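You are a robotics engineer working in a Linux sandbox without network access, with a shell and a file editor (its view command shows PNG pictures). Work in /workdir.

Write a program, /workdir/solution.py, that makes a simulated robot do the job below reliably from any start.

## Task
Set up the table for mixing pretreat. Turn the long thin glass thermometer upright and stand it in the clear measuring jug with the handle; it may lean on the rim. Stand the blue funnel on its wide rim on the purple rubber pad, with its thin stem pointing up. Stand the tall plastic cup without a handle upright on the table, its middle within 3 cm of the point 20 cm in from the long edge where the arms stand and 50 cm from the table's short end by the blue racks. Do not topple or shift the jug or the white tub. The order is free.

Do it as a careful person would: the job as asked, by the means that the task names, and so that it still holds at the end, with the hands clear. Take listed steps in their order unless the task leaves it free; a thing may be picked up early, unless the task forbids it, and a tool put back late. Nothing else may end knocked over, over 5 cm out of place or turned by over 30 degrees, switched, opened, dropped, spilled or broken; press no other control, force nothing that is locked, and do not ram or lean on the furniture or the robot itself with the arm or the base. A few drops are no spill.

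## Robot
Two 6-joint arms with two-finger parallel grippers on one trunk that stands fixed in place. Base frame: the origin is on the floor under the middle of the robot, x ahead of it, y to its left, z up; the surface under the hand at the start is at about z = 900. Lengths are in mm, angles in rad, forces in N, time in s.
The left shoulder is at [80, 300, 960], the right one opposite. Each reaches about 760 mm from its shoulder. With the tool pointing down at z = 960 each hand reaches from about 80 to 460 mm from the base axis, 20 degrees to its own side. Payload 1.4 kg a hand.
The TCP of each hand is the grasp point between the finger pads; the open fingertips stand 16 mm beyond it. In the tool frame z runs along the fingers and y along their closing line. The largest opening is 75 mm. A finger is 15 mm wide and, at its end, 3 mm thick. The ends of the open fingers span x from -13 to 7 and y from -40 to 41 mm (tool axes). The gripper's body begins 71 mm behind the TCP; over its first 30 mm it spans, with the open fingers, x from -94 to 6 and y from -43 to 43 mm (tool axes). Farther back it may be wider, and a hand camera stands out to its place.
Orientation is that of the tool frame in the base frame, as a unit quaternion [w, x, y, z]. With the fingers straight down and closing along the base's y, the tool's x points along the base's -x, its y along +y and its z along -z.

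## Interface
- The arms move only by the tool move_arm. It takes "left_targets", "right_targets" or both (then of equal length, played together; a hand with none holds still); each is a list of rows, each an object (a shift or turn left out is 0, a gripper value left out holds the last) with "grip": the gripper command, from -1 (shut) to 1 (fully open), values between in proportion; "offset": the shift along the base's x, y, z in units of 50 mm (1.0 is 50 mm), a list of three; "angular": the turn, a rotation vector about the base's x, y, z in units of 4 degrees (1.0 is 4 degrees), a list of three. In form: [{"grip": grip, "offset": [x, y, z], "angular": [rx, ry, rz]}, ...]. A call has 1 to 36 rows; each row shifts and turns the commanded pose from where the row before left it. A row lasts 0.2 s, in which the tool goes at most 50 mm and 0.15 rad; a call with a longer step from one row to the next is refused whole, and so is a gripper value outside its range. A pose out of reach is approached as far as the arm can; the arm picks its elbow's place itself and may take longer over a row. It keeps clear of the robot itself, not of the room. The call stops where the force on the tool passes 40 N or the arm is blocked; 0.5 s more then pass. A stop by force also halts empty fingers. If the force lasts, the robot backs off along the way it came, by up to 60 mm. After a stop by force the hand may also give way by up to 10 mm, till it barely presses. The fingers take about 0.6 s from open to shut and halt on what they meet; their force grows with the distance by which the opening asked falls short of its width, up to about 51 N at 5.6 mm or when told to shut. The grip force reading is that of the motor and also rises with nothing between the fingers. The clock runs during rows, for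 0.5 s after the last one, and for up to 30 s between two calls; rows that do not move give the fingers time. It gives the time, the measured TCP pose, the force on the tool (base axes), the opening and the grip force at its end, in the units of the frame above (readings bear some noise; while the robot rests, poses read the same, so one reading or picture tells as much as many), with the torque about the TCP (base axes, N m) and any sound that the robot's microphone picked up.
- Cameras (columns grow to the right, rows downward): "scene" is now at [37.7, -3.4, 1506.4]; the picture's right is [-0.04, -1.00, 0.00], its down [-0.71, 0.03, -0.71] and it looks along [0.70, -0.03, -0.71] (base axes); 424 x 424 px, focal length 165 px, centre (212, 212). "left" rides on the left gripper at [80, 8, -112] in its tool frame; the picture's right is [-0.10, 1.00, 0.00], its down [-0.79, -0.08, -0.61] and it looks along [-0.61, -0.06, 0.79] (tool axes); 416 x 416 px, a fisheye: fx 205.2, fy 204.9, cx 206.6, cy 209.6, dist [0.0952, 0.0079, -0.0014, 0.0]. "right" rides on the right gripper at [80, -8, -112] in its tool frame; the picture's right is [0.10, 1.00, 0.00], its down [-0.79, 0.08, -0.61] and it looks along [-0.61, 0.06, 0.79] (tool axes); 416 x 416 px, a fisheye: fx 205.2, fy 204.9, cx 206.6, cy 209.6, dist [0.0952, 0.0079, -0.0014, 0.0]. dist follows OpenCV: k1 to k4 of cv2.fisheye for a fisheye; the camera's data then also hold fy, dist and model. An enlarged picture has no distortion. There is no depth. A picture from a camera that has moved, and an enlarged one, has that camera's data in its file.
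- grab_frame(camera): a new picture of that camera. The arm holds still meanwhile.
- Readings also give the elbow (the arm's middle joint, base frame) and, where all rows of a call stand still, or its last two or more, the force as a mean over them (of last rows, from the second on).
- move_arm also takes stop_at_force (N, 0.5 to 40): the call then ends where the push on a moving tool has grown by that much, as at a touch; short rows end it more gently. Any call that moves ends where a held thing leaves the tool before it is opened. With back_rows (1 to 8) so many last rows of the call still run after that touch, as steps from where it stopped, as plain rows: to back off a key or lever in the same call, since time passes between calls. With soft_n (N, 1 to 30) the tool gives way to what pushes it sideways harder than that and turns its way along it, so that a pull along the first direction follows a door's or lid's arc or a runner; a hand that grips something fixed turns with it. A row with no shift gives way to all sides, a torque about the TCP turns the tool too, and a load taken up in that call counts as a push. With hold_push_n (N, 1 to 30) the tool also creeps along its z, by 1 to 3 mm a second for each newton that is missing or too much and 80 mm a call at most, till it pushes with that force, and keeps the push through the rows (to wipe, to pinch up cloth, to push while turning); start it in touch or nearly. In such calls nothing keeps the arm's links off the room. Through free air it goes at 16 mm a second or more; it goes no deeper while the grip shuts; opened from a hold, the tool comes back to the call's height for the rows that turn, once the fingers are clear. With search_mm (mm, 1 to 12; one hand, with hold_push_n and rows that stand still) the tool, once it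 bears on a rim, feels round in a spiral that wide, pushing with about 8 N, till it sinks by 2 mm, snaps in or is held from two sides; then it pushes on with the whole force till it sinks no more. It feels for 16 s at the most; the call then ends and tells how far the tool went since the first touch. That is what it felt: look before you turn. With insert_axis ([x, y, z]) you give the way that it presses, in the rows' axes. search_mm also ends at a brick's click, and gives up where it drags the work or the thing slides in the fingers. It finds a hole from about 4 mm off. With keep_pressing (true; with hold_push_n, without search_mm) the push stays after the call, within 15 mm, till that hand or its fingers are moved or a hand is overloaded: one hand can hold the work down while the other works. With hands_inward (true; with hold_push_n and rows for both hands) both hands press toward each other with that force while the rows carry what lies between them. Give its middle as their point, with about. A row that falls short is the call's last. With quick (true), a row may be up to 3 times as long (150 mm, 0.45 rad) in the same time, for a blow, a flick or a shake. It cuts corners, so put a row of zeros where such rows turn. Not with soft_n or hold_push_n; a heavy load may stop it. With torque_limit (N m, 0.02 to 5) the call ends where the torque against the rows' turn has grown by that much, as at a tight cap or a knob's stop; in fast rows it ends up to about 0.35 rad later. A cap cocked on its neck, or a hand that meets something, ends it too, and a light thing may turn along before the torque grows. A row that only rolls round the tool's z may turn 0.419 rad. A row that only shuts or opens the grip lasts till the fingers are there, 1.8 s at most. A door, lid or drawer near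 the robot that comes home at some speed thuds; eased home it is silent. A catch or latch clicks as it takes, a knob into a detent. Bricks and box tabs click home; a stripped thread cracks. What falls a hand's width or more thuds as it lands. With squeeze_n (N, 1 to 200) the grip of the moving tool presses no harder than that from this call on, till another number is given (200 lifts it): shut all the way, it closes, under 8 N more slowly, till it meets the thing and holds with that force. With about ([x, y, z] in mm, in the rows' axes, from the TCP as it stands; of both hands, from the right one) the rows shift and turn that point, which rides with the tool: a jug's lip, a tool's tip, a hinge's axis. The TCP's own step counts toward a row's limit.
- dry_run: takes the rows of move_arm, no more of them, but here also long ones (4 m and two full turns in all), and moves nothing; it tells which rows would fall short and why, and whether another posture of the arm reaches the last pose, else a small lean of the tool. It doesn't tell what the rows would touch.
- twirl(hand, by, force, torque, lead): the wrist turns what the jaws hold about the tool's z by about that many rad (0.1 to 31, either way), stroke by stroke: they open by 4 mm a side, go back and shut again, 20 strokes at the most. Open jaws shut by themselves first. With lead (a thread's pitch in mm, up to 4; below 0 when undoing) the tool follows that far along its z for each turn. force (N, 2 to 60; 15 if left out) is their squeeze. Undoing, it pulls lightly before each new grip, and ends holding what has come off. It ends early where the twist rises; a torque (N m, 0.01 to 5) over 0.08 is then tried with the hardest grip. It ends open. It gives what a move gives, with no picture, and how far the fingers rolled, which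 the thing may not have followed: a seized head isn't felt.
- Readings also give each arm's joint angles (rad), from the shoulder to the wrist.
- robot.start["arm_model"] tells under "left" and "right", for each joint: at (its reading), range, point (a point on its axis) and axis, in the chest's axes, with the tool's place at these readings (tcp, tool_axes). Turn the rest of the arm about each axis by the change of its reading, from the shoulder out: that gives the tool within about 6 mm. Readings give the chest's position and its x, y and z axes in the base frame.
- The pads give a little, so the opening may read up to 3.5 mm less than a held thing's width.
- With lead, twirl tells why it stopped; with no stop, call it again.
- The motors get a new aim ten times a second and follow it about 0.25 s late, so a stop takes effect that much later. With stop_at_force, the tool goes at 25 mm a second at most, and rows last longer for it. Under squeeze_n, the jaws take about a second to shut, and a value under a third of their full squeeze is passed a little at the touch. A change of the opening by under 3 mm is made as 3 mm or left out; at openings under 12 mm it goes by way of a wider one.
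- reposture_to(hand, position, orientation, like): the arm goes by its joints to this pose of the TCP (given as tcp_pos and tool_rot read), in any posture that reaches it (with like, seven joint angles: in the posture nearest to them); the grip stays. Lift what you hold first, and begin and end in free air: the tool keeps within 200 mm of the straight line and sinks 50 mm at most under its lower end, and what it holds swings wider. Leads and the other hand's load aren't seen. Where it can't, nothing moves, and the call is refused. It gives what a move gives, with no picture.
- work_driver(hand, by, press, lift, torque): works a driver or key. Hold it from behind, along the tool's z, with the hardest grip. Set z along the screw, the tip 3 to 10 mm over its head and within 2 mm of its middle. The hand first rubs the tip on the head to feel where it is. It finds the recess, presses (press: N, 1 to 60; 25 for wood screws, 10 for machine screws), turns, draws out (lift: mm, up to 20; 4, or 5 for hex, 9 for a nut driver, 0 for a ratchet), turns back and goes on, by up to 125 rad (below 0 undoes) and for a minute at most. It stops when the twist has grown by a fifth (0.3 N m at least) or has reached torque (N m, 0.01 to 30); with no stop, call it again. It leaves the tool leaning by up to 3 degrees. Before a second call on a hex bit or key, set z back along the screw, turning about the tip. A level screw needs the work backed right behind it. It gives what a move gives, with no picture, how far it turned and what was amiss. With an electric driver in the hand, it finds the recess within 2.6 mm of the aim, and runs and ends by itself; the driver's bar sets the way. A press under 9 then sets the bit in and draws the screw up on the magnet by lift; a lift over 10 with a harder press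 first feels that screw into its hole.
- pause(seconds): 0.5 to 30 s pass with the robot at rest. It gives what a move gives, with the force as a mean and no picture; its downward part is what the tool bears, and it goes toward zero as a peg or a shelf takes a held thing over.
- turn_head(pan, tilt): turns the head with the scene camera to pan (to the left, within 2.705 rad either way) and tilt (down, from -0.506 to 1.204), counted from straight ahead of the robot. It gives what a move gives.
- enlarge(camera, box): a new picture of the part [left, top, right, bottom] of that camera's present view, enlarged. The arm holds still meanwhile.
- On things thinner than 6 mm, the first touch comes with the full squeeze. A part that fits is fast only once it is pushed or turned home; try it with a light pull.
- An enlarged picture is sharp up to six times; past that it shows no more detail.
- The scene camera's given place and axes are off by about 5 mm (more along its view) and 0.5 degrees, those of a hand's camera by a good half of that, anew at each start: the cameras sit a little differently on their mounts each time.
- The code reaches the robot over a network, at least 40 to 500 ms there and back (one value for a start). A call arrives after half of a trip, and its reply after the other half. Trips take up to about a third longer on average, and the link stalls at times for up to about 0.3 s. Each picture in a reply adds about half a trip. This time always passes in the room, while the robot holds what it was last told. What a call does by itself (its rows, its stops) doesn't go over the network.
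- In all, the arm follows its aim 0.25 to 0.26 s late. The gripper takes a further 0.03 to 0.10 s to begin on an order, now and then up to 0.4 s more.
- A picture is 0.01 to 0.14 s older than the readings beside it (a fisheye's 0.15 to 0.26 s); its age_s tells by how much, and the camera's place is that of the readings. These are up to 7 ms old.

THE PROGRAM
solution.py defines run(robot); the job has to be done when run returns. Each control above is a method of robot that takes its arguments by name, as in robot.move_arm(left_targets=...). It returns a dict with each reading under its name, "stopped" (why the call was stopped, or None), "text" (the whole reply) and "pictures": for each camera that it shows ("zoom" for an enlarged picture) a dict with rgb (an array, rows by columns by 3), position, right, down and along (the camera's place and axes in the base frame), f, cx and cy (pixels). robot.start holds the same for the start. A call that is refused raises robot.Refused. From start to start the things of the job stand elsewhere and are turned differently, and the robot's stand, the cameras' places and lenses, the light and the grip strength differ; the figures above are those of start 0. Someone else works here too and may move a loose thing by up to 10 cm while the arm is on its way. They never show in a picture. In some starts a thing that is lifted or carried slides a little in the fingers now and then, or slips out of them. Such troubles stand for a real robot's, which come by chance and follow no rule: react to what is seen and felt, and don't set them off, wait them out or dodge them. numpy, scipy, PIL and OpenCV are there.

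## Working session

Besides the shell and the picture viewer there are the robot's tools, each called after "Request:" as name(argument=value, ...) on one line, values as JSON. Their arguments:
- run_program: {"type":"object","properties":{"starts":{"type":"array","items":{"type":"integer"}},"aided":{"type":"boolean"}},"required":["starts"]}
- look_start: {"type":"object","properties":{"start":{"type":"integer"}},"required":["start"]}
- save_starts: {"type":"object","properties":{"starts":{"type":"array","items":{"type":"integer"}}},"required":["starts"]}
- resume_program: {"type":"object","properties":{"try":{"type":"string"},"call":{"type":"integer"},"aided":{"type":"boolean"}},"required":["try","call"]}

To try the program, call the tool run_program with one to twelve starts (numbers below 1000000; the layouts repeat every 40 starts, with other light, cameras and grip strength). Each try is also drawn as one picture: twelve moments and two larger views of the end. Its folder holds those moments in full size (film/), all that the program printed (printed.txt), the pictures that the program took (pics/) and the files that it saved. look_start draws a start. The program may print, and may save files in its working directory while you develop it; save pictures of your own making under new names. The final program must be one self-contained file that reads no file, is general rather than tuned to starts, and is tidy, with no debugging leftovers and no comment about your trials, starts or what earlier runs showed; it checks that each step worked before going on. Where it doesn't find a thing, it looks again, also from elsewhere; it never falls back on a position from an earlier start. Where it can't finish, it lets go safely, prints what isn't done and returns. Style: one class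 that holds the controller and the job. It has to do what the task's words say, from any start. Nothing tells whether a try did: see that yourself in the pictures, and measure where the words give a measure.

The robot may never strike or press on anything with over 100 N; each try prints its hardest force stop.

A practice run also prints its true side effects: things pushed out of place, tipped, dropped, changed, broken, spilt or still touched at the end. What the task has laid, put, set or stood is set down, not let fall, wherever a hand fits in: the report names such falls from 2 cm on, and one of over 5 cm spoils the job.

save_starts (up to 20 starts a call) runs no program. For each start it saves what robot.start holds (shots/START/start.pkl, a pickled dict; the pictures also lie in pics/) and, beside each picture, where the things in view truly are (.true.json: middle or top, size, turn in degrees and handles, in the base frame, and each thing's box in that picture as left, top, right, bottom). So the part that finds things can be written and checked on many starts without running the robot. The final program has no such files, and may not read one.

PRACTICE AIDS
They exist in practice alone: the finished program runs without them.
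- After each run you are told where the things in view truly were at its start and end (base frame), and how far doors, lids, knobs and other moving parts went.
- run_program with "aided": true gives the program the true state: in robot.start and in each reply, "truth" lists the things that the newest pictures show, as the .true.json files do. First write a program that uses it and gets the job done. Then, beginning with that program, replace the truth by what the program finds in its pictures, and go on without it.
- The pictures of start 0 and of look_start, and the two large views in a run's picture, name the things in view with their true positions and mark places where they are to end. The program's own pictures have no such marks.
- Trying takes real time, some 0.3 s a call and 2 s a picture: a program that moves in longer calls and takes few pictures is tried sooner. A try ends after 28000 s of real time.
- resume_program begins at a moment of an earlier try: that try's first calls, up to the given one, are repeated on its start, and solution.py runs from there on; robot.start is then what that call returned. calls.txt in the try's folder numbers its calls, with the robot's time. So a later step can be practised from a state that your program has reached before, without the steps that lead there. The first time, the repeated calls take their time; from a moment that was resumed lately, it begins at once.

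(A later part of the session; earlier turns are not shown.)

```bash
cd /workdir; cat src/e_plan.py
```

```text
    # ------------------------------------------------------------------ grips

    def facing(self, tilt):
        """The tool pointing along x and down by that many degrees, closing sideways, its camera underneath."""
        return self.turn(1, np.radians(90.0 + tilt))

    def cup_grips(self):
        """The cup is wider than the jaws open, so it is pinched by its wall, one finger inside the rim."""
        for side, tilt in itertools.product((1, -1), (15, 18, 22, 26, 32, 40, 50, 60, 70)):
            slope = np.tan(np.radians(tilt))
            depth = min(17.0, 30 * slope)
            corner = [(depth / slope - min(depth * slope, 13)) / 2, 0, -depth]
            wall = self.shift([0, side * 47.3, 140]) @ self.turn(0, -side * np.radians(5))
            yield wall @ self.shift(corner) @ self.facing(tilt) @ self.shift([-6.5, 0, -16]), (17 - depth) ** 2 / 8 + abs(tilt - 45) / 60

    def funnel_grips(self):
        """The funnel is taken by its stem."""
        for tilt, short in itertools.product((0, 4, 8, 14, 22, 32, 45, 60, 75), (2, 9)):
            height = 106 + max(0, 10 - tilt)
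            yield self.shift([0, 0, height]) @ self.facing(tilt) @ self.shift([0, 0, -short]), abs(tilt - 30) / 30 + (short / 4) ** 2

    def rod_grips(self):
        """The thermometer is taken from above, with the fingertips down on the table."""
        for at, tilt, lean, flip in itertools.product((90, 150, 205, 230, 255), (50, 62, 75, 90, 103), (-8, 0, 8), (0, np.pi)):
            sine, cosine = np.sin(np.radians(tilt)), np.cos(np.radians(tilt))
            beyond = 16 - (ROD_RADIUS - 0.5 - 6.5 * abs(cosine)) / sine
            pose = (self.shift([at, 0, 0]) @ self.turn(0, np.radians(lean)) @ self.turn(2, flip)
                    @ self.facing(tilt) @ self.shift([0, 0, -beyond]))
            yield pose, ((tilt - 90) / 25) ** 2 + abs(lean) / 6 + abs(at - 190) / 100

    def frames_at(self, name, place):
        """The frames that a thing can be given at a place on the table; a turned thing can face any way."""
        if name == 'rod':
            return (self.shift(place[0]) @ self.turn(2, np.arctan2(place[1][1], place[1][0])))[None]
        return self.shift(place) @ self.turn(2, np.radians(np.arange(-120.0, 121.0, 5.0)))

    def frames_in_jug(self, jug):
        """The frames of the thermometer standing in the jug, leaning a little toward the nearest part of the rim."""
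        toward, spin = (a.ravel() for a in np.meshgrid(np.arange(8) * np.pi / 4, np.arange(24) * np.pi / 12))
        return (self.shift(jug + JUG_FLOOR * UP) @ self.turn(2, toward) @ self.shift([ROD_OFF_MIDDLE, 0, 0])
                @ self.turn(1, ROD_LEAN - np.pi / 2) @ self.turn(0, spin))

    def approach(self, name, hand, pose):
        """Where the open hand waits before it takes a thing at that pose, and where it goes after letting go."""
        if name == 'cup':
            return self.shift(28 * UP) @ pose @ self.shift([0, 0, -14])
        if name == 'funnel':
            return self.shift(6 * UP) @ pose @ self.shift([0, 0, -42])
        return self.drawn_back(hand, pose, 40, 10)

    def lifted(self, name, hand, pose):
        return self.drawn_back(hand, pose, CARRY_LIFT[name], 0.4 * CARRY_LIFT[name])

    def key_poses(self, name, hand, frames, grips, in_jug):
        """The tool at a thing, with the fingers withdrawn from it, and with the thing lifted."""
        at = frames @ grips
        if in_jug:
            inward = -ROD_OFF_MIDDLE * self.unit(frames[..., :3, 0] * [1, 1, 0])
            return at, at @ self.shift([0, 0, -85]), self.shift(inward + OVER_JUG * UP) @ at
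        return at, self.approach(name, hand, at), self.lifted(name, hand, at)

    def effort(self, hand, q, cylinders, opening):
        """The cost of each series of postures (q by step, series and joint); inf where the arm lacks reach or room."""
        costs, reached = np.full(q.shape[1], np.inf), ~np.isnan(q).any((0, 2))
        q = q[:, reached]
        gap = self.clearance(hand, q, cylinders, opening).min(0)
        strain = (3 * np.maximum(1 - np.minimum(q - JOINT_LOW, JOINT_HIGH - q) / JOINT_RESERVE, 0) ** 1.5).max(0).sum(-1)
        twist = np.maximum(0.8 - q[0, :, 2], 0) + q[0, :, 4] ** 2 + 0.1 * q[0, :, 5] ** 2
        costs[reached] = np.where(gap > 6, (np.maximum(30 - gap, 0) / 12) ** 2 + strain + twist, np.inf)
        return costs

    def rate(self, name, hand, frames, grips, cylinders, in_jug=False):
        """For each grip, the cost of using it in the best of the frames (inf if in none), and that frame."""
        costs = np.full((len(grips), len(frames)), np.inf)
        g, f = np.nonzero(~np.isnan(self.joints_for(hand, frames @ grips[:, None])[..., 0]))
        q = np.stack([self.joints_for(hand, pose) for pose in self.key_poses(name, hand, frames[f], grips[g], in_jug)])
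        costs[g, f] = self.effort(hand, q, cylinders, OPENING[name])
        return costs.min(1), frames[costs.argmin(1)]

    # ------------------------------------------------------------------ planning

    def room_for(self, name, place, scene, *skip):
        """How much room a thing has at a place on the table."""
        balls = self.body_balls(name)
        centres = self.apply(self.frames_at(name, place)[0], balls[:, :3])
        to_edge = np.inf if skip else self.edge_gap(centres).min()
        return min(self.gaps(centres, balls[:, 3], self.obstacles(scene, name, *skip)), to_edge)

    def destination(self, name, scene):
        """Where a thing is to end, or None while that place is taken."""
        if name == 'rod':
            return (scene['jug'], UP) if 'jug' in scene else None
        if name == 'funnel':
            return scene['pad'][0] if 'pad' in scene and self.room_for(name, scene['pad'][0], scene, 'pad') > 0 else None
        spot = self.on_table(SPOT_IN, SPOT_ALONG)
        nearby = [spot] + list(spot + 12 * self.heading(np.arange(8) * np.pi / 4))
        return next((place for place in nearby if self.room_for(name, place, scene) > 10), None)

    def stopovers(self, name, scene):
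        """Free places where a thing can be set down for a new grip or for the other hand, the handiest first."""
        if name == 'rod':
            ways = self.heading(np.arange(12) * np.pi / 6)
            places = [(p + ROD_RADIUS * UP - 200 * way, way) for p in self.grid(60, 60) for way in ways]
            worth = [np.linalg.norm(end + 220 * way - self.mount('right')) + 0.5 * np.linalg.norm(end + 220 * way - self.mount('left'))
                     - 80 * way @ self.heading(self.bearing('right', end + 220 * way)) for end, way in places]
        else:
            places = self.grid(85, 45)
            worth = [sum(abs(np.linalg.norm(p - self.mount(hand)) - 520) for hand in SIDE) + 0.3 * np.linalg.norm(p - scene[name])
                     for p in places]
        return (places[k] for k in np.argsort(worth) if self.room_for(name, places[k], scene) > 35)

    @staticmethod
    def stands(name, place):
        """Whether this is the thermometer, and upright."""
        return name == 'rod' and place[1][2] > 0.5

    def site(self, name, place, scene):
        """The rating of every grip of either hand on a thing at that place."""
        in_jug = self.stands(name, place)
        frames = self.frames_in_jug(place[0]) if in_jug else self.frames_at(name, place)
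        cylinders = self.obstacles(scene, name)
        return {hand: self.rate(name, hand, frames, self.grips[name], cylinders, in_jug) for hand in SIDE}

    def transfers(self, name, source, target, place):
        """The cheapest transfer of each hand between two rated sites."""
        options = []
        for hand in SIDE:
            costs = source[hand][0] + target[hand][0] + self.grip_costs[name] + self.mistrust[name, hand]
            k = costs.argmin()
            options.append({'cost': costs[k], 'name': name, 'hand': hand, 'number': k, 'grip': self.grips[name][k],
                            'from': source[hand][1][k], 'to': target[hand][1][k], 'place': place})
        return sorted((t for t in options if np.isfinite(t['cost'])), key=lambda t: t['cost'])

    def load(self, name, grip):
        """A held thing as balls in the tool frame."""
        balls = self.body_balls(name)
        return np.c_[self.apply(np.linalg.inv(grip), balls[:, :3]), balls[:, 3]]

    def carry_path(self, transfer, scene):
        """Joint angles from the lifted thing to above its new place, or None."""
        name, hand, grip = transfer['name'], transfer['hand'], transfer['grip']
        in_jug = self.stands(name, transfer['place'])
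        start = self.key_poses(name, hand, transfer['from'], grip, False)[2]
        end = self.key_poses(name, hand, transfer['to'], grip, in_jug)[2]
        if in_jug:
            return self.free_path(hand, *self.joints_for(hand, np.array([start, end])), self.obstacles(scene, name), 10,
                                  self.load(name, grip))
        return self.level_path(hand, start, end, self.obstacles(scene, name), self.load(name, grip))

    def toll(self, transfer, scene):
        """What the ways to, with and from the thing add to a transfer's cost; inf where one of them is blocked."""
        name, hand, grip = transfer['name'], transfer['hand'], transfer['grip']
        if transfer['place'] is None:
            return 0.0
        in_jug = self.stands(name, transfer['place'])
        for frame, things, standing in ((transfer['from'], scene, False), (transfer['to'], {**scene, name: transfer['place']}, in_jug)):
            waiting = self.joints_for(hand, self.key_poses(name, hand, frame, grip, standing)[1])
            if self.free_path(hand, self.home(hand), waiting, self.obstacles(things), OPENING[name]) is None:
                return np.inf
        path = self.carry_path(transfer, scene)
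        if path is None:
            return np.inf
        return 0.0 if in_jug else np.ptp(self.tool_pose(hand, path)[:, 2, 3]) / 40

    def route(self, name, scene, target, place):
        """The cost of bringing a thing to a rated site, directly or by way of a stopover, and the first transfer."""
        source, best = self.site(name, scene[name], scene), (np.inf, None)
        for direct in self.transfers(name, source, target, place):
            if direct['cost'] < best[0]:
                best = min(best, (direct['cost'] + self.toll(direct, scene), direct), key=lambda route: route[0])
        if best[0] < STOPOVER_COST + 3 or not all(any(np.isfinite(s[h][0]).any() for h in SIDE) for s in (source, target)):
            return best
        routes = []
        for stop in itertools.islice(self.stopovers(name, scene), 60):
            middle = self.site(name, stop, scene)
            legs = zip(self.transfers(name, source, middle, stop), self.transfers(name, middle, target, place)[:1])
            routes += [(first['cost'] + second['cost'] + STOPOVER_COST, first, second) for first, second in legs]
            if len(routes) > 8:
                break
        for cost, first, second in sorted(routes, key=lambda route: route[0])[:4]:
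            if cost < best[0]:
                cost += self.toll(first, scene)
            if cost < best[0]:
                best = min(best, (cost + self.toll(second, {**scene, name: first['place']}), first), key=lambda route: route[0])
        return best

    def best_order(self, names, scene, known):
        """The cost of the best order in which to place these things, each one left undone counting 100, and its first transfer."""
        if names not in known:
            options = [(100.0 * len(names), None)]
            for name in names:
                place = self.destination(name, scene)
                cost, first = (np.inf, None) if place is None else self.route(name, scene, self.site(name, place, scene), place)
                if np.isfinite(cost):
                    rest = tuple(n for n in names if n != name)
                    after = self.best_order(rest, {**scene, name: place}, known)[0]
                    options.append((cost + after + 0.5 * len(rest) * (name == 'rod'), first))
            known[names] = min(options, key=lambda option: option[0])
        return known[names]

    def next_transfer(self, names):
        """The transfer to make now; where the things block each other, one of them is first set aside."""
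        options = [self.best_order(names, self.scene, {})]
        for name in names if len(names) > 1 else ():
            if min(cost for cost, _ in options) < 100:
                break
            source = self.site(name, self.scene[name], self.scene)
            places = list(itertools.islice(self.stopovers(name, self.scene), 120))
            asides = (t for place in places[::8] for t in self.transfers(name, source, self.site(name, place, self.scene), place)[:1])
            for first in itertools.islice((t for t in asides if np.isfinite(self.toll(t, self.scene))), 5):
                after = self.best_order(names, {**self.scene, name: first['place']}, {})[0]
                options.append((first['cost'] + STOPOVER_COST + after, first))
                if after < 100:
                    break
        return min(options, key=lambda option: option[0])[1]

    def sweep_poses(self, name, hand, side, slant, overlap):
        """Shut fingers that come beside a thing, push it sideways and draw it toward the arm as they go; and where it ends."""
        (radius, height), foot, stroke = SWEPT_AT[name], self.scene[name], 2.0 * overlap - 14
        drawn = overlap - 0.8 * stroke
        track = np.array([(-60, -16), (overlap, -10), (overlap, 1), (drawn, stroke), (drawn - 60, stroke - 20)])
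        frame = self.shift(foot) @ self.turn(2, self.bearing(hand, foot) + side * slant)
        tips = self.shift(np.c_[track[:, 0], side * (track[:, 1] - radius), np.full(len(track), height)])
        poses = frame @ tips @ self.facing(5) @ self.turn(2, side * np.pi / 2) @ self.shift([-7, 0, -16])
        return poses, self.apply(frame, stroke * np.array([[-0.33, side, 0]]))[0]

    def best_sweep(self, name, hand, sides):
        """The sweep of this hand that brings a thing the most nearer and leaves it room, or None."""
        cylinders, foot, options = self.obstacles(self.scene, name), self.scene[name], []
        for side, slant, overlap in itertools.product(sides, np.radians(np.arange(-9, 20, 3)), range(14, 46, 2)):
            poses, place = self.sweep_poses(name, hand, side, slant, overlap)
            q = self.joints_for(hand, poses)
            if not np.isnan(q).any() and self.clearance(hand, q, cylinders, 0).min() > 8:
                room = min(self.room_for(name, p, self.scene) for p in (place, (foot + place) / 2))
                gain = np.linalg.norm(foot - self.mount(hand)) - np.linalg.norm(place - self.mount(hand))
                if room > 10 and gain > 2:
                    options.append({'worth': gain * min(room + 20, 70), 'name': name, 'hand': hand, 'side': side, 'poses': poses})
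        return max(options, key=lambda sweep: sweep['worth'], default=None)

    def next_sweep(self, names):
        """A sweep for one of these things that stands too far off for a sure grip, or None."""
        for name in names:
            distance, hand = self.remoteness(self.scene[name])
            sweep = self.best_sweep(name, hand, (1, -1)) if FAR[name] < distance < self.sweep_limit[name] else None
            if sweep is not None:
                return sweep
        return None

    def rakes(self, name, hand):
        """Ways for the level thermometer to slide in slanted behind a thing, draw it nearer and back off.

        Gives the thermometer's frames on the way, a cost that falls with the gain, and where the thing ends.
        """
        (radius, height), foot = SWEPT_AT[name], self.scene[name]
        scene = {other: place for other, place in self.scene.items() if other != 'rod'}
        balls, cylinders = self.body_balls('rod'), self.obstacles(scene, name, 'rod')
        ends = [self.turn(2, np.pi), self.shift([-ROD_LENGTH, 0, 0])]
        for side, slant, stroke in itertools.product((1, -1), np.radians((25, 35, 45, 55)), (50, 90, 130)):
            frame, drawn = self.shift(foot) @ self.turn(2, self.bearing(hand, foot) + side * slant), 0.27 * stroke
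            tips = np.array([(-70, -35), (45, -35), (45, -5), (45 - drawn, stroke - 5), (25 - drawn, stroke - 40)])
            track = frame @ self.shift(np.c_[tips[:, 0], side * (tips[:, 1] - radius), np.full(len(tips), height)])
            places = self.apply(frame, np.array([(-drawn, stroke, 0), (0, stroke, 0), (-drawn / 2, stroke / 2, 0)]) * [1, side, 1])
            room = min(self.room_for(name, place, scene, 'rod') for place in places)
            if room > 12 and self.gaps(self.apply(track @ ends[0], balls[:, :3]), balls[:, 3], cylinders).min() > 25:
                cost = max(self.remoteness(places[0])[0] - FAR[name], -20) / 12 + max(40 - room, 0) / 10
                for end, spin in itertools.product(ends, np.radians((-90, -75, -60, 60, 75, 90))):
                    yield track @ end @ self.turn(0, spin), cost, places[0]

    def rate_rakes(self, name, hand, grips):
        """For each grip on the thermometer, the cost of the best rake (inf if there is none), and that rake."""
        rakes, costs = list(self.rakes(name, hand)), [np.full(len(grips), np.inf)]
        for track, cost, _ in rakes:
            costs.append(cost + self.effort(hand, self.joints_for(hand, track[:, None] @ grips), self.obstacles(self.scene, 'rod'), 10))
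        return np.min(costs, 0), [[None, *rakes][k] for k in np.argmin(costs, 0)]

    def next_rake(self, names):
        """A transfer in which the thermometer rakes one of these things nearer, or goes where it can be taken for that; or None."""
        for name in names:
            target = {hand: self.rate_rakes(name, hand, self.grips['rod']) for hand in SIDE}
            first = self.route('rod', self.scene, target, None)[1]
            if first is not None and first['place'] is None:
                return {**first, 'raked': name, 'place': self.scene['rod'], 'to': first['from']}
            if first is not None:
                return first
        return None
```

```bash
cd /workdir; cat src/f_move.py src/g_look.py
```

```text
    # ------------------------------------------------------------------ moving

    def read_pose(self, hand):
        w, x, y, z = self.reading[hand + '_tool_rot']
        pose = self.shift(self.reading[hand + '_tcp_pos'])
        pose[:3, :3] = Rotation.from_quat([x, y, z, w]).as_matrix()
        return pose

    def read_joints(self, hand):
        a, mirror = self.reading[hand + '_joint angles'], -SIDE[hand]
        return np.array([mirror * a[0], a[1], a[3], a[4], mirror * (a[5] - np.pi / 2), mirror * a[6]])

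    def true_joints(self, hand):
        return self.read_joints(hand) + self.play[hand]

    def true_pose(self, hand):
        return self.tool_pose(hand, self.true_joints(hand))

    @staticmethod
    def steps(poses):
        """The shifts and the turns (rotation vectors) from each pose to the next."""
        turns = Rotation.from_matrix(poses[1:, :3, :3] @ np.swapaxes(poses[:-1, :3, :3], 1, 2))
        return np.diff(poses[:, :3, 3], axis=0), turns.as_rotvec()

    def between(self, a, b, share):
        """The pose that lies this share of the way from a to b."""
        (offset,), (twist,) = self.steps(np.array([a, b]))
        pose = self.shift(a[:3, 3] + share * offset)
        pose[:3, :3] = Rotation.from_rotvec(share * twist).as_matrix() @ a[:3, :3]
        return pose

    def send(self, hand, rows, **options):
        self.reading = self.robot.move_arm(**{hand + '_targets': rows}, **options)
        if self.reading['stopped'] or 'out of reach' in self.reading['text']:
            self.aim[hand] = self.read_pose(hand)
            raise self.Trouble(f"the {hand} arm stopped: {self.reading['stopped'] or 'out of reach'}")

    def command(self, hand, poses, pace):
        """Leads the commanded pose through these poses, with a soft start and end, at that share of the top speed."""
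        poses = np.array([self.aim[hand], *poses])
        offsets, twists = self.steps(poses)
        lengths = np.maximum(np.linalg.norm(offsets, axis=1) / 50, np.linalg.norm(twists, axis=1) / 0.15) + 1e-9
        marks = np.append(0, lengths.cumsum())
        count = int(1.35 * marks[-1] / pace) + 1
        times = np.linspace(0, 1, count + 1)
        at = np.interp(marks[-1] * (times - 0.33 * np.sin(2 * np.pi * times) / (2 * np.pi)), marks, np.arange(len(poses)))
        legs = np.minimum(at.astype(int), len(poses) - 2)
        stops = np.array([self.between(poses[k], poses[k + 1], t - k) for k, t in zip(legs, at)])
        rows = [{'offset': (offset / 50).tolist(), 'angular': (np.degrees(twist) / 4).tolist()}
                for offset, twist in zip(*self.steps(stops))]
        self.aim[hand] = poses[-1]
        for first in range(0, count, 36):
            self.send(hand, rows[first:first + 36])

    def follow(self, hand, path, pace):
        """Moves along a path of true joint angles, leading the joints by a part of what friction holds them back."""
        if path is None:
            raise self.Trouble(f'no clear way for the {hand} arm')
        lead, aims = np.zeros(6), []
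        for before, q in zip(path, path[1:]):
            lead = np.clip(lead + q - before, -0.6 * JOINT_FRICTION, 0.6 * JOINT_FRICTION)
            aims.append(np.clip(q - self.play[hand] + lead, JOINT_LOW - 0.02, JOINT_HIGH + 0.02))
        self.command(hand, self.tool_pose(hand, np.array(aims)), pace)

    def reachable(self, hand, pose):
        return not np.isnan(self.joints_for(hand, pose)[0])

    def attainable(self, hand, pose):
        """The pose or, where it lies just beyond the arm, one close by that the arm gets to."""
        for back in (0, 3, -3, 6, -6, 10, -10, 15, -15):
            if self.reachable(hand, self.drawn_back(hand, pose, 0, back)):
                return self.drawn_back(hand, pose, 0, back)
        raise self.Trouble(f'a pose is beyond the {hand} arm')

    def slide(self, hand, pose, pace=0.25):
        """Moves the tool straight to a true pose nearby."""
        start, pose = self.true_pose(hand), self.attainable(hand, pose)
        path = self.joints_for(hand, np.array([self.between(start, pose, share) for share in np.linspace(0.1, 1, 10)]))
        self.follow(hand, np.vstack([self.true_joints(hand), path[~np.isnan(path[:, 0])]]), pace)

    def settle(self, hand, pose, tolerance=2.0, tries=4):
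        """Moves to a true pose nearby, and nudges each joint that friction leaves short of it."""
        pose = self.attainable(hand, pose)
        self.slide(hand, pose)
        wanted = self.joints_for(hand, pose)
        for _ in range(tries):
            if np.linalg.norm((self.true_pose(hand) - pose)[:3, 3]) < tolerance:
                break
            short = wanted - self.true_joints(hand)
            short -= FLEX * short[2] * np.clip(2.5 - 2.5 * wanted[2], 0, 1)
            aim = np.nan_to_num(self.joints_for(hand, self.aim[hand]) - self.read_joints(hand))
            way = np.sign(short) * (np.abs(short) > 0.0012)
            lead = np.where(way != 0, short + way * np.maximum(aim * way, 0.6 * JOINT_FRICTION), aim)
            aims = np.clip(self.read_joints(hand) + lead, JOINT_LOW - 0.02, JOINT_HIGH + 0.02)
            self.command(hand, [self.tool_pose(hand, aims)], 0.25)

    def open_to(self, hand, opening):
        self.send(hand, [{'grip': 2 * opening / MAX_OPENING - 1}, {}], squeeze_n=200)

    def shut(self, hand, force):
        self.send(hand, [{'grip': -1}] + [{}] * 6, squeeze_n=force)

    def width(self, hand):
        return self.reading[hand + '_width']

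    def fix_aim(self, hand):
        """Commands the pose that the hand is at outright, so that the commanded pose is known again."""
        pose = self.tool_pose(hand, self.read_joints(hand))
        x, y, z, w = Rotation.from_matrix(pose[:3, :3]).as_quat()
        self.reading = self.robot.reposture_to(hand=hand, position=pose[:3, 3].tolist(), orientation=[w, x, y, z])
        self.aim[hand] = pose

    def wake(self):
        """Folds both arms back from the table and swings them out of the scene camera's view."""
        for hand in SIDE:
            self.open_to(hand, 20)
            pose = self.read_pose(hand)
            if pose[2, 3] < 1000:
                self.command(hand, [self.drawn_back(hand, pose, 10, 45)], 0.6)
            start = self.read_joints(hand)
            shapes = [np.array([start[0], *shape, 0, 0]) for shape in (*FOLDED, HOME[1:4])]
            self.follow(hand, self.through([start, *shapes, self.home(hand)], 0.04), 0.9)
            self.fix_aim(hand)

    # ------------------------------------------------------------------ looking

    def enlarged(self, middle, size):
        """A square of the scene camera's picture, enlarged."""
        width = self.lens['hidden'].shape[0]
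        size = int(np.clip(size, 72, width))
        left, top = (int(np.clip(m - size / 2, 0, width - size)) for m in middle)
        return self.as_view(self.robot.enlarge(camera='scene', box=[left, top, left + size, top + size])['pictures']['zoom'])

    def close_up(self, points):
        """The scene camera's view of these points."""
        pixels = self.project(self.displaced(self.lens, self.head_error), points)
        return self.displaced(self.enlarged((pixels.min(0) + pixels.max(0)) / 2, np.ptp(pixels, axis=0).max() + 16), self.head_error)

    def overview(self, rows):
        """The scene camera's view of the whole work area, put together from that many rows of enlargements."""
        focal, centre = self.lens['focal'][0], self.lens['centre']
        size, span = 0.87 * focal / rows ** 0.8, min(2.4 * focal, 2 * centre[0])
        columns = sorted(np.linspace(-1, 1, int(span / size + 1.15)) * (span - size) / 2, key=abs)
        return self.stitch([self.enlarged(centre + [u, v], size)
                            for v in np.linspace(-1, 1, rows) * (0.87 * focal - size) / 2 for u in columns])

    def hand_view(self, hand):
        """The hand camera's view, placed by the readings, with the gripper marked as hidden."""
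        view = self.as_view(self.robot.grab_frame(camera=hand)['pictures'][hand])
        half = self.width(hand) / 2
        tip = [(7, 0, 16), (-6, 0, 16), (7, 3, 16), (7, 0, -8), (7, 6, -8), (-20, 0, -8), (-20, 6, -8)]
        root = tip[3:] + [(7, 2, -70), (7, 25, -45), (7, 25, -75), (-94, 2, -62), (-94, 25, -62)]
        parts = [(np.array(part) + [0, half, 0]) * [1, side, 1] for part in (tip, root) for side in (1, -1)]
        parts.append(np.array([(x, y, z) for x, z in ((8, -58), (-20, -160), (40, -160)) for y in np.linspace(-62, 62, 5)]))
        return self.masked(view, *(self.apply(self.read_pose(hand), part) for part in parts))

    def strayed(self, hand, modes):
        """The play of the joints, changed by so much in each of its modes."""
        return self.play[hand] + modes @ PLAY_MODES

    def as_read(self, hand, modes):
        """What takes true points to where the readings would put them, if the play is changed that way."""
        q = self.read_joints(hand)
        return self.tool_pose(hand, q) @ np.linalg.inv(self.tool_pose(hand, q + self.strayed(hand, modes)))

    def moved(self, pose, points, tangents):
        return self.apply(pose, points), tangents @ np.swapaxes(pose[..., :3, :3], -1, -2)

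    def best_fit(self, view, outlines, starts, model, spread, prior, width=4.0):
        """Fits a model from those few of many starts whose outlines the picture supports best, seeking edges that far."""
        def oddness(x):
            return 0.004 * np.sum(((x - prior) / spread) ** 2, -1)

        merits, fits = self.support(view, *outlines, 0.9 + width / 4.5) - oddness(starts), []
        for _ in range(int(width) - 1):
            start = starts[merits.argmax()]
            merits[np.abs((starts - start) / spread).max(1) < 0.6] = -1
            fits.append(self.fit_edges(model, start, spread, [*np.arange(width, 1.5, -1), 1.5, 1.2, 1.2], prior))
        return max(fits, key=lambda fit: fit[1][0] + 0.1 * sum(fit[1][1:]) - oddness(fit[0]))

    @staticmethod
    def guesses(prior, spread, count):
        """Parameter sets that are strewn round the prior."""
        return prior + spread * np.random.default_rng(0).normal(size=(count, len(prior)))

    def sight_upright(self, hand, name, doubt):
        """From the hand camera's view of the cup or funnel: the play of the joints and the thing's foot, or None."""
        view, foot = self.hand_view(hand), self.scene[name]
        edges = [(points[::2], tangents[::2]) for points, tangents in self.table_edges(self.corner, self.inward)[1:]]

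        def outline(x):
            eye = self.apply(np.linalg.inv(self.as_read(hand, x[:6])), view['eye'][None])[0]
            return self.outline(name, foot, eye - np.append(x[6:], 0), 3)

        def parts(x, held):
            back = self.as_read(hand, x[..., :6])
            return [self.moved(back @ self.shift(x[..., 6:] @ np.eye(2, 3)), *outline(held))] + [self.moved(back, *edge) for edge in edges]

        prior, spread = np.zeros(8), np.append([doubt] * 6, [5 * doubt + 1.5] * 2)
        starts = self.guesses(prior, spread, int(5000 * doubt))
        outlines = [np.concatenate(column, 1) for column in zip(*parts(starts, prior))]
        x, merits = self.best_fit(view, outlines, starts, lambda x, held: [(view, *part) for part in parts(x, held)],
                                  spread, prior, 3 + 5 * doubt)
        return (self.strayed(hand, x[:6]), foot + np.append(x[6:], 0)) if merits[0] > SIGHT_MERIT[name] else None

    def sight_rod(self, hand, doubt):
        """From the hand camera's view of bulb, collar and shaft: the play of the joints and the thermometer's place, or None."""
        view, (end, way) = self.hand_view(hand), self.scene['rod']
        axis, tangents = (np.vstack([part, part]) for part in self.segment(end + 25 * way, end + 270 * way, 5))
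        across = np.outer(np.repeat([1, -1], len(axis) // 2), self.unit(np.cross(way, view['eye'] - end)))

        def placed(x):
            return self.as_read(hand, x[..., :6]) @ self.shift(x[..., 6:8] @ np.eye(2, 3))

        def shaft(u):
            x = by_marks + u @ leeway
            return self.moved(placed(x), axis + (SHAFT_RADIUS + x[..., 8, None, None]) * across, tangents)

        by_marks, leeway, seen = self.fit_marks(view, lambda x: self.apply(placed(x), end + np.outer([BULB_AT, COLLAR_AT], way)),
                                                np.append([doubt] * 6, [4, 4, 0.7]), 30)
        prior, spread = np.zeros(9), np.ones(9)
        starts = self.guesses(prior, spread, 4000)
        u, (merit,) = self.best_fit(view, shaft(starts), starts, lambda u, _: [(view, *shaft(u))], spread, prior)
        x = by_marks + u @ leeway * (merit > SIGHT_MERIT['rod'])
        return (self.strayed(hand, x[:6]), (end + np.append(x[6:8], 0), way)) if seen or merit > SIGHT_MERIT['rod'] else None

    def sight_held(self, hand, name, grip):
        """The grip in which the hand camera sees the cup or funnel, or None if it doesn't see it in the hand."""
        view, tool = self.hand_view(hand), self.read_pose(hand)

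        def frame(x):
            swing = self.shift(x[..., :3]) @ self.turn(1, x[..., 3]) @ self.turn(0, x[..., 4])
            return tool @ np.linalg.inv(grip) @ self.shift(grip[:3, 3]) @ swing @ self.shift(-grip[:3, 3])

        def outline(x):
            return self.outline(name, np.zeros(3), self.apply(np.linalg.inv(frame(x)), view['eye'][None])[0], 3)

        def model(x, held):
            return [(view, *self.moved(frame(x), *outline(held)))]

        fits = []
        for swing in (0.03, 0.3):
            starts = np.array(list(itertools.product((-8, -4, 0, 4, 8), (-3, 0, 3), np.arange(-24, 7, 3), swing * np.linspace(-2.5, 2.5, 11),
                                                     (-0.06, 0, 0.06))), float)
            fits.append(self.best_fit(view, self.moved(frame(starts), *outline(np.zeros(5))), starts, model,
                                      np.array([5, 3, 8, swing, 0.05]), np.zeros(5)))
            if fits[0][1][0] > 0.7:
                break
        x, merits = fits[-1] if fits[-1][1][0] > fits[0][1][0] + 0.15 else fits[0]
        seen = np.linalg.inv(frame(x)) @ tool
        tip = self.apply(seen, np.array([[6.5, 0, 16.0]]))[0]
        return seen if merits[0] > SIGHT_MERIT[name] and tip[2] < PROFILE[name][-1][1] + 4 else None

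    def without_arm(self, view, hand):
        """The scene camera's view with a hand and its forearm marked as hidden."""
        corners = np.array(list(itertools.product((-0.85, 0.85), repeat=3)))
        elbow, forearm, _, tool = self.links(hand, self.true_joints(hand))
        balls = [centre + radius * corners for centre, radius in zip(self.apply(tool, HAND_BALLS[:, :3]), HAND_BALLS[:, 3])]
        return self.masked(view, np.vstack([link[:3, 3] + ARM_RADIUS * corners for link in (elbow, forearm)]), *balls)

    def sight_again(self, name, hand):
        """Makes sure with the scene camera where the jug, the cup or the funnel stands; how far from where it was."""
        before = self.scene[name]
        ring = before + 150 * self.heading(np.arange(8) * np.pi / 4)
        view = self.without_arm(self.close_up(np.vstack([ring, ring + 145 * UP])), hand)
        if name == 'funnel':
            foot = self.find_funnel(view, self.scene.get('pad'))
        else:
            foot = self.fit_upright(view, name, before)[0]
            if self.rank_places(view, name, foot[None])[0] < 0.45:
                foot = self.find_vessel(view, name, [], before)
        if foot is None:
            raise self.Trouble(f'the {name} is not where it was')
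        self.scene[name] = foot
        return np.linalg.norm(foot - before)

    def sight_held_rod(self, hand, grip, in_jug):
        """The grip in which the scene camera sees the held thermometer, and how many of its two marks show."""
        tool = self.true_pose(hand)

        def frame(x):
            swing = self.shift(x[:3]) @ self.turn(1, x[3]) @ self.turn(2, x[4])
            return tool @ np.linalg.inv(grip) @ self.shift([grip[0, 3], 0, 0]) @ swing @ self.shift([-grip[0, 3], 0, 0])

        def marks(x):
            return self.apply(frame(x), np.outer([BULB_AT, COLLAR_AT], [1, 0, 0]))

        view = self.close_up(np.vstack([marks(np.zeros(5)) + margin for margin in np.vstack([np.eye(3), -np.eye(3)]) * 45]))
        if in_jug:
            x, _, seen = self.fit_marks(view, marks, np.array([1.5, 7, 7, 0.02, 0.02]), 22, 'pale red')
        else:
            x, _, seen = self.fit_marks(view, marks, np.array([7, 5, 5, 0.1, 0.1]), 55)
        return np.linalg.inv(frame(x)) @ tool, len(seen)

    def face_table(self):
        """Aims the head at the table and finds its edges."""
        for tilt, rows in ((0.81, 1), (0.81, 2), (0.73, 2), (0.89, 2)):
            self.reading = self.robot.turn_head(pan=0.0, tilt=tilt)
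            self.lens = self.as_view(self.robot.grab_frame(camera='scene')['pictures']['scene'])
            if self.find_table(self.overview(rows)):
                return
        raise self.Trouble('the table does not show')

    def view_from(self, hand, bearing):
        """The hand camera's view from high over the near edge; the table's edges tell the play of the joints."""
        lookout = np.array([bearing, *LOOKOUT, 0, 0])
        self.follow(hand, self.free_path(hand, self.true_joints(hand), lookout, self.obstacles(self.scene), self.width(hand)), 0.9)
        view, edges = self.hand_view(hand), self.table_edges(self.corner, self.inward)

        def parts(x):
            return [self.moved(self.as_read(hand, x), *edge) for edge in edges]

        prior, spread = np.zeros(6), np.ones(6)
        starts = self.guesses(prior, spread, 6000)
        outlines = [np.concatenate(column, 1) for column in zip(*parts(starts))]
        x, merits = self.best_fit(view, outlines, starts, lambda x, _: [(view, *part) for part in parts(x)], spread, prior, 6)
        if min(merits[0], merits[2]) > 0.4:
            self.play[hand] = self.strayed(hand, x)
        (eye,), axes = self.moved(np.linalg.inv(self.as_read(hand, prior)), view['eye'][None], view['axes'])
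        return dict(view, eye=eye, axes=axes)

    def gauge(self, hand):
        """The play of an arm's joints."""
        self.view_from(hand, -0.15 * SIDE[hand])
        self.go_home(hand)
        return self.play[hand]

    def take_stock(self, view):
        """Adds to the scene what it lacks and the view shows."""
        for name in THINGS:
            feet = {other: foot for other, foot in self.scene.items() if other in PROFILE}
            if name in self.scene:
                continue
            if name == 'pad':
                place = self.find_pad(view)
            elif name == 'rod':
                place = self.find_lying_rod(view)
            elif name == 'funnel':
                place = self.find_funnel(view, self.scene.get('pad'))
            else:
                place = self.find_vessel(self.without(view, feet), name, feet.values())
            if place is not None:
                self.scene[name] = place

    def look_in_jug(self, view=None):
        """Adds the thermometer to a scene that lacks it, if it stands in the jug."""
        if 'jug' in self.scene and 'rod' not in self.scene:
            ring = self.scene['jug'] + 120 * self.heading(np.arange(8) * np.pi / 4)
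            place = self.find_standing_rod(view or self.close_up(np.vstack([ring, ring + ROD_LENGTH * UP])), self.scene['jug'])
            if place is not None:
                self.scene['rod'] = self.scene['jug'], place[1]

    def look_over(self, rows):
        """Adds to a scene that lacks something what the scene camera shows; pad, jug and tub may stay hidden once they are known."""
        if len(self.scene) < len(THINGS):
            self.take_stock(self.displaced(self.overview(rows), self.head_error))
            self.scene.update({name: place for name, place in self.last_seen.items() if name not in (*TASKS, *self.scene)})
            self.look_in_jug()

    def survey(self):
        """Looks at the whole table; for what doesn't show, it looks more closely, then with the hands' cameras, then again."""
        self.last_seen.update(self.scene)
        self.scene = {}
        self.look_over(1)
        self.look_over(2)
        for hand in SIDE:
            if len(self.scene) < len(THINGS):
                for bearing in (0.1, -0.4, -0.9):
                    view = self.view_from(hand, SIDE[hand] * bearing)
                    self.take_stock(view)
                    self.look_in_jug(view)
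                self.go_home(hand)
        self.look_over(2)

    def is_done(self, name):
        place = self.scene.get(name)
        if place is None:
            return False
        if name == 'cup':
            return np.linalg.norm(place - self.on_table(SPOT_IN, SPOT_ALONG)) < 21
        if name == 'funnel':
            return 'pad' in self.scene and self.pad_gap(self.scene['pad'], place) < -24
        return self.stands(name, place)
```

```bash
cd /workdir; cat src/h_job.py
```

```text
    # ------------------------------------------------------------------ the job

    def within_reach(self, transfer, end):
        """Whether the arm, with the play that it has, gets to the transfer's poses at that end ('from' or 'to')."""
        name, hand = transfer['name'], transfer['hand']
        in_jug = end == 'to' and self.stands(name, transfer['place'])
        return all(self.reachable(hand, pose) for pose in self.key_poses(name, hand, transfer[end], transfer['grip'], in_jug))

    def revise(self, transfer):
        """Chooses the hand's grip anew, now that the play of its joints is known."""
        name, hand, place = transfer['name'], transfer['hand'], transfer['place']
        options = self.transfers(name, self.site(name, self.scene[name], self.scene), self.site(name, place, self.scene), place)
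        options = [option for option in options if option['hand'] == hand]
        if not options:
            raise self.Trouble(f'the {hand} hand has no room for a grip')
        transfer.update(options[0])

    def locate(self, name, hand, doubt):
        """Finds a thing with the hand's camera, and by it where the hand truly is; the origin of the thing's frame."""
        sight = self.sight_rod(hand, doubt) if name == 'rod' else self.sight_upright(hand, name, doubt)
        if sight is None:
            raise self.Trouble(f'the {hand} hand does not see the {name} where it was')
        self.play[hand], self.scene[name] = sight
        return self.scene[name][0] if name == 'rod' else self.scene[name]

    def come_near(self, name, hand, pose, opening):
        """Takes the empty hand to short of a pose, where its camera sees the thing and would clear it even if it was moved."""
        offsets = ((35, 35), (30, 50), (25, 70), (60, 50), (90, 50), (120, 50), (120, 80), (10, 20), (0, 0))
        lookouts = self.joints_for(hand, np.array([self.drawn_back(hand, pose, up, back) for up, back in offsets]))
        self.open_to(hand, opening)
        for margin in (MAY_MOVE, 0):
            cylinders = np.vstack([self.obstacles(self.scene), self.cylinders_of(name, self.scene[name]) + [0, 0, margin, 0]])
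            for q in lookouts[self.clearance(hand, lookouts, cylinders, opening) > 0]:
                path = self.free_path(hand, self.true_joints(hand), q, cylinders, opening)
                if path is not None:
                    return self.follow(hand, path, 0.9)
        raise self.Trouble(f'no clear way for the {hand} arm')

    def line_up(self, transfer):
        """Brings the open hand before the thing, guided by its camera; the pose in which to shut it."""
        name, hand, looks = transfer['name'], transfer['hand'], 0
        for _ in range(7):
            if looks == 0:
                self.come_near(name, hand, self.approach(name, hand, transfer['from'] @ transfer['grip']), OPENING[name])
            transfer['from'][:3, 3] = self.locate(name, hand, 0.2 if looks else 0.7)
            looks += 1
            pose = transfer['from'] @ transfer['grip']
            waiting = self.approach(name, hand, pose)
            if not (self.within_reach(transfer, 'from') and self.within_reach(transfer, 'to')):
                self.revise(transfer)
                looks = 0
            elif looks > 1 and np.linalg.norm((self.true_pose(hand) - waiting)[:3, 3]) < 6:
                return pose
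            else:
                self.settle(hand, waiting, 3.0, 2)
        raise self.Trouble(f'the {hand} hand cannot line up with the {name}')

    def touch_down(self, hand, pose):
        """Lowers the tool over a pose till the fingertips, or what they hold, bear lightly on something; whether they do."""
        for depth in range(0, 43, 6):
            before = self.true_pose(hand)[2, 3]
            self.slide(hand, self.shift(-depth * UP) @ pose, 0.1)
            height = self.true_pose(hand)[2, 3]
            if height > pose[2, 3] - depth + 5 and before - height < 1.5:
                return True
        return False

    def straddle_rod(self, transfer, pose):
        """Sets the fingertips on the table on both sides of the thermometer, and notes where along it they are."""
        hand = transfer['hand']
        self.settle(hand, self.shift(14 * UP) @ pose, 2.5, 2)
        if not self.touch_down(hand, pose):
            raise self.Trouble("the fingers don't find the table")
        height = self.true_pose(hand)[2, 3]
        slopes = (self.tool_pose(hand, self.true_joints(hand) + 0.001 * PLAY_MODES)[:, 2, 3] - height) / 0.001
        self.play[hand] = self.strayed(hand, slopes * (pose[2, 3] - height) / (slopes @ slopes))
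        transfer['from'][:3, 3] = self.locate('rod', hand, 0.3)
        along, across, _ = (np.linalg.inv(transfer['from']) @ self.true_pose(hand) - transfer['grip'])[:3, 3]
        if abs(across) > OPENING['rod'] / 2 - ROD_RADIUS:
            raise self.Trouble('the thermometer is not between the fingers')
        transfer['seen grip'] = self.shift([along, 0, 0]) @ transfer['grip']

    def pick(self, transfer):
        """Takes the thing and lifts it a little."""
        name, hand = transfer['name'], transfer['hand']
        pose = self.line_up(transfer)
        transfer['near'] = True
        if name == 'rod':
            self.straddle_rod(transfer, pose)
        else:
            self.settle(hand, pose, 1.5)
            transfer['seen grip'] = np.linalg.inv(transfer['from']) @ self.true_pose(hand)
        self.shut(hand, SQUEEZE[name])
        transfer['held'] = True
        self.settle(hand, self.lifted(name, hand, transfer['from'] @ transfer['grip']), 5.0, 2)
        self.check_hold(transfer)

    def check_hold(self, transfer):
        """Makes sure that the thing is in the hand, and notes how it sits there."""
        name, hand = transfer['name'], transfer['hand']
        seen = None if name == 'rod' else self.sight_held(hand, name, transfer['seen grip'])
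        if self.width(hand) < 3 and (seen is None or name != 'cup'):
            transfer['held'] = False
            raise self.Trouble(f'the {name} is not in the hand')
        if seen is not None:
            transfer['seen grip'] = seen

    def carry(self, transfer):
        """Takes the lifted thing to above its new place."""
        name, hand, place = transfer['name'], transfer['hand'], transfer['place']
        if not self.within_reach(transfer, 'to'):
            in_jug = self.stands(name, place)
            frames = self.frames_in_jug(place[0]) if in_jug else self.frames_at(name, place)
            (cost,), (transfer['to'],) = self.rate(name, hand, frames, transfer['grip'][None], self.obstacles(self.scene, name), in_jug)
            if not np.isfinite(cost):
                raise self.Trouble(f'the {hand} hand has no room to set it down')
        path = self.carry_path(transfer, self.scene)
        self.follow(hand, path, 0.6)
        transfer['way back'] = path[::-1]
        self.check_hold(transfer)

    def resting_pose(self, transfer, frame):
        """The tool pose that rests the held thing on its place, as upright as the arm can hold it there."""
        name, hand, grip = transfer['name'], transfer['hand'], transfer['seen grip']
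        radius = PROFILE[name][0][0] if name in PROFILE else 0.0
        for share in (1.0, 0.7, 0.4, 0.0):
            pose = self.between(frame @ transfer['grip'], frame @ grip, share)
            thing = pose @ np.linalg.inv(grip)
            pose = self.shift(frame[:3, 3] + radius * np.hypot(*thing[:2, 2]) * UP - thing[:3, 3]) @ pose
            q = self.joints_for(hand, self.shift(np.outer([-2, 14], UP)) @ pose)
            if self.clearance(hand, q, self.obstacles(self.scene, name), OPENING[name]).min() > 0:
                break
        return pose

    def set_down(self, transfer, frame):
        """Lowers the thing onto the table or the pad, and lets go."""
        hand, pose = transfer['hand'], self.resting_pose(transfer, frame)
        self.settle(hand, self.shift(14 * UP) @ pose, 3.0, 1)
        self.touch_down(hand, pose)
        self.let_go(transfer)

    def release(self, transfer, opening):
        """Eases off, so that the arm doesn't spring down on the thing, and opens the hand."""
        hand = transfer['hand']
        self.command(hand, [self.read_pose(hand)], 0.25)
        transfer['held'] = False
        self.open_to(hand, opening)

    def let_go(self, transfer):
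        """Opens the hand and draws it off the thing."""
        name, hand = transfer['name'], transfer['hand']
        self.release(transfer, OPENING[name])
        self.settle(hand, self.approach(name, hand, self.true_pose(hand)), 6.0, 2)
        transfer['near'] = False

    def stand_in_jug(self, transfer):
        """Lowers the thermometer into the jug under the scene camera's eye, and lets it lean on the rim."""
        hand, frame = transfer['hand'], transfer['to'].copy()
        outward = ROD_OFF_MIDDLE * self.unit(frame[:3, 0] * [1, 1, 0])

        def pose_for(height, share):
            frame[:3, 3] = self.scene['jug'] + (JUG_FLOOR + height) * UP + share * outward
            pose = frame @ transfer['seen grip']
            if not self.reachable(hand, pose):
                pose = self.true_pose(hand)
                pose = self.shift(frame[:3, 3] - (pose @ np.linalg.inv(transfer['seen grip']))[:3, 3]) @ pose
            return pose

        self.sight_again('jug', hand)
        for look in range(5):
            transfer['seen grip'], marks = self.sight_held_rod(hand, transfer['seen grip'], False)
            pose = pose_for(OVER_JUG, 0.0)
            error = (self.true_pose(hand) @ np.linalg.inv(transfer['seen grip']) - frame)[:3]
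            if marks and np.hypot(*error[:2, 3]) < 7 + 3 * look and np.linalg.norm(error[:, 0]) < 0.05 + 0.02 * look:
                break
            self.settle(hand, pose, 3.0, 2)
        else:
            raise self.Trouble('the thermometer does not come over the middle of the jug')
        transfer['way back'] = np.vstack([self.true_joints(hand), transfer['way back']])
        self.settle(hand, pose_for(22, 0.4), 3.0, 1)
        if not self.touch_down(hand, pose_for(4, 0.4)) or self.width(hand) < 3:
            raise self.Trouble("the thermometer does not come down on the jug's floor")
        self.command(hand, [self.read_pose(hand)], 0.25)
        height = (self.true_pose(hand) @ np.linalg.inv(transfer['seen grip']))[2, 3] - TABLE_Z - JUG_FLOOR
        transfer['seen grip'], marks = self.sight_held_rod(hand, self.shift([height, 0, 0]) @ transfer['seen grip'], True)
        share = 1.0 if marks == 2 else 0.7
        self.slide(hand, self.shift(14 * UP) @ self.true_pose(hand))
        self.settle(hand, pose_for(10, share), 2.0, 2)
        self.settle(hand, pose_for(0, share), 2.0, 2)
        self.release(transfer, 14)
        transfer['near'] = False
        for opening in (24, MAX_OPENING):
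            self.open_to(hand, opening)
        ways = [self.true_pose(hand) @ self.shift([0, 0, -back]) for back in (100, 85, 65, 45)]
        self.slide(hand, next((way for way in ways if self.reachable(hand, way)), ways[0]), 0.4)

    def swing_rod(self, transfer, frame):
        """Takes the held thermometer to a frame, if there is a clear way; whether it did."""
        hand, grip = transfer['hand'], transfer['seen grip']
        path = self.free_path(hand, self.true_joints(hand), self.joints_for(hand, frame @ grip),
                              self.obstacles(self.scene, 'rod'), 10, self.load('rod', grip))
        if path is not None:
            self.follow(hand, path, 0.6)
            transfer['way back'] = np.vstack([path[::-1], *transfer.get('way back', ())])
        return path is not None

    def rake(self, transfer):
        """Draws a thing that the fingers don't reach nearer with the held thermometer."""
        name, hand = transfer['raked'], transfer['hand']
        _, (rake,) = self.rate_rakes(name, hand, transfer['seen grip'][None])
        if rake is None or not self.swing_rod(transfer, rake[0][0]):
            raise self.Trouble(f'it does not get behind the {name}')
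        track, _, place = rake
        if self.sight_again(name, hand) > 12:
            raise self.Trouble(f'the {name} has moved')
        transfer['seen grip'], marks = self.sight_held_rod(hand, transfer['seen grip'], False)
        if not marks:
            raise self.Trouble('it does not show in the hand')
        for frame, pace in zip(track, (0.25, 0.25, 0.12, 0.15, 0.25)):
            self.slide(hand, frame @ transfer['seen grip'], pace)
        self.scene[name] = place

    def lay_aside(self, transfer):
        """Lays the held thermometer back where it was or, if there is no room now, on another free place."""
        hand = transfer['hand']
        for place in itertools.chain([self.scene['rod']], self.stopovers('rod', self.scene)):
            (cost,), (frame,) = self.rate('rod', hand, self.frames_at('rod', place), transfer['grip'][None], self.obstacles(self.scene, 'rod'))
            if np.isfinite(cost) and self.room_for('rod', place, self.scene) > 0 and self.swing_rod(transfer, self.lifted('rod', hand, frame)):
                transfer['place'] = place
                return self.set_down(transfer, frame)
        raise self.Trouble('there is no free place for it')

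    def put_back(self, transfer):
        """Returns a thing that is still in the hand to where it was taken."""
        hand = transfer['hand']
        if 'way back' in transfer:
            self.follow(hand, self.through([self.true_joints(hand), *transfer['way back']], 0.04), 0.6)
        self.set_down(transfer, transfer['from'])

    def go_home(self, hand):
        """Takes the empty hand up and out of the way."""
        path = self.free_path(hand, self.true_joints(hand), self.home(hand), self.obstacles(self.scene), self.width(hand))
        if path is None:
            q = self.true_joints(hand)
            back = self.joints_for(hand, self.drawn_back(hand, self.true_pose(hand), 50, 50))
            path = self.through([q, q if np.isnan(back[0]) else back, np.append(q[0], HOME[1:]), self.home(hand)], 0.04)
        self.follow(hand, path, 0.9)
        self.fix_aim(hand)

    def recover(self, transfer):
        """After trouble: sets down what is still held, frees the fingers and takes the hand home."""
        name, hand = transfer['name'], transfer['hand']
        if transfer.get('held') and (name == 'cup' or self.width(hand) > 3):
            steps = [lambda: self.put_back(transfer)]
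        else:
            steps = []
        steps += [lambda: self.let_go(transfer) if transfer.get('near') else None, lambda: self.go_home(hand)]
        for step in steps:
            try:
                step()
            except (self.Trouble, self.robot.Refused) as trouble:
                print(f'While backing out: {trouble}')

    def make(self, transfer):
        """Takes one thing to its new place; after trouble, that grip is trusted less."""
        name, hand = transfer['name'], transfer['hand']
        try:
            self.pick(transfer)
            if 'raked' in transfer:
                self.rake(transfer)
                self.lay_aside(transfer)
            elif self.stands(name, transfer['place']):
                self.carry(transfer)
                self.stand_in_jug(transfer)
            else:
                self.carry(transfer)
                self.set_down(transfer, transfer['to'])
            self.scene[name] = transfer['place']
            self.go_home(hand)
        except (self.Trouble, self.robot.Refused) as trouble:
            print(f'Moving the {name}: {trouble}')
            self.mistrust[name, hand][transfer['number']] += 1.5
            self.recover(transfer)

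    def draw_nearer(self, sweep):
        """Sweeps a far thing a little nearer, guided by the hand's camera."""
        name, hand, side = sweep['name'], sweep['hand'], sweep['side']
        try:
            self.come_near(name, hand, sweep['poses'][0], 0)
            for look in range(2):
                self.locate(name, hand, 0.2 if look else 0.7)
                sweep = self.best_sweep(name, hand, (side,))
                if sweep is None:
                    self.sweep_limit[name] = self.remoteness(self.scene[name])[0] - 8
                    raise self.Trouble(f'the {hand} hand does not get beside it')
                self.settle(hand, sweep['poses'][look], 3.0, 2)
            for pose, pace in zip(sweep['poses'][2:], (0.1, 0.12, 0.3)):
                self.slide(hand, pose, pace)
            self.go_home(hand)
        except (self.Trouble, self.robot.Refused) as trouble:
            print(f'Drawing the {name} nearer: {trouble}')
            self.recover({'name': name, 'hand': hand})

    def choose(self, names):
        """The next transfer for these things; the thermometer stays out of the jug while it may be needed as a rake."""
        far = tuple(name for name in names if name in FAR and self.remoteness(self.scene[name])[0] > FAR[name] + 10)
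        if far and 'rod' in names:
            others = tuple(name for name in names if name not in (*far, 'rod'))
            if transfer := self.next_rake(far) or self.next_transfer(others):
                return transfer
        return self.next_transfer(names)

    def work(self):
        """Makes one step after the other, with a new look at the table after each."""
        transfers, sweeps = dict.fromkeys(TASKS, MAX_TRANSFERS), dict.fromkeys(FAR, MAX_SWEEPS)
        gauged = {hand: self.gauge(hand) for hand in SIDE}
        while True:
            self.play = dict(gauged)
            self.survey()
            names = tuple(name for name in TASKS if transfers[name] and name in self.scene and not self.is_done(name))
            if sweep := self.next_sweep([name for name in names if sweeps.get(name)]):
                sweeps[sweep['name']] -= 1
                self.draw_nearer(sweep)
            elif transfer := self.choose(names):
                transfers[transfer['name']] -= 1
                self.make(transfer)
            else:
                return

    def run(self):
        try:
            self.wake()
            self.face_table()
            self.work()
        except (self.Trouble, self.robot.Refused) as trouble:
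            print(f'Giving up: {trouble}')
        undone = [text for name, text in TASKS.items() if not self.is_done(name)]
        print('Not done: ' + '; '.join(undone) if undone else 'The table is set.')


def run(robot):
    PretreatTable(robot).run()
```

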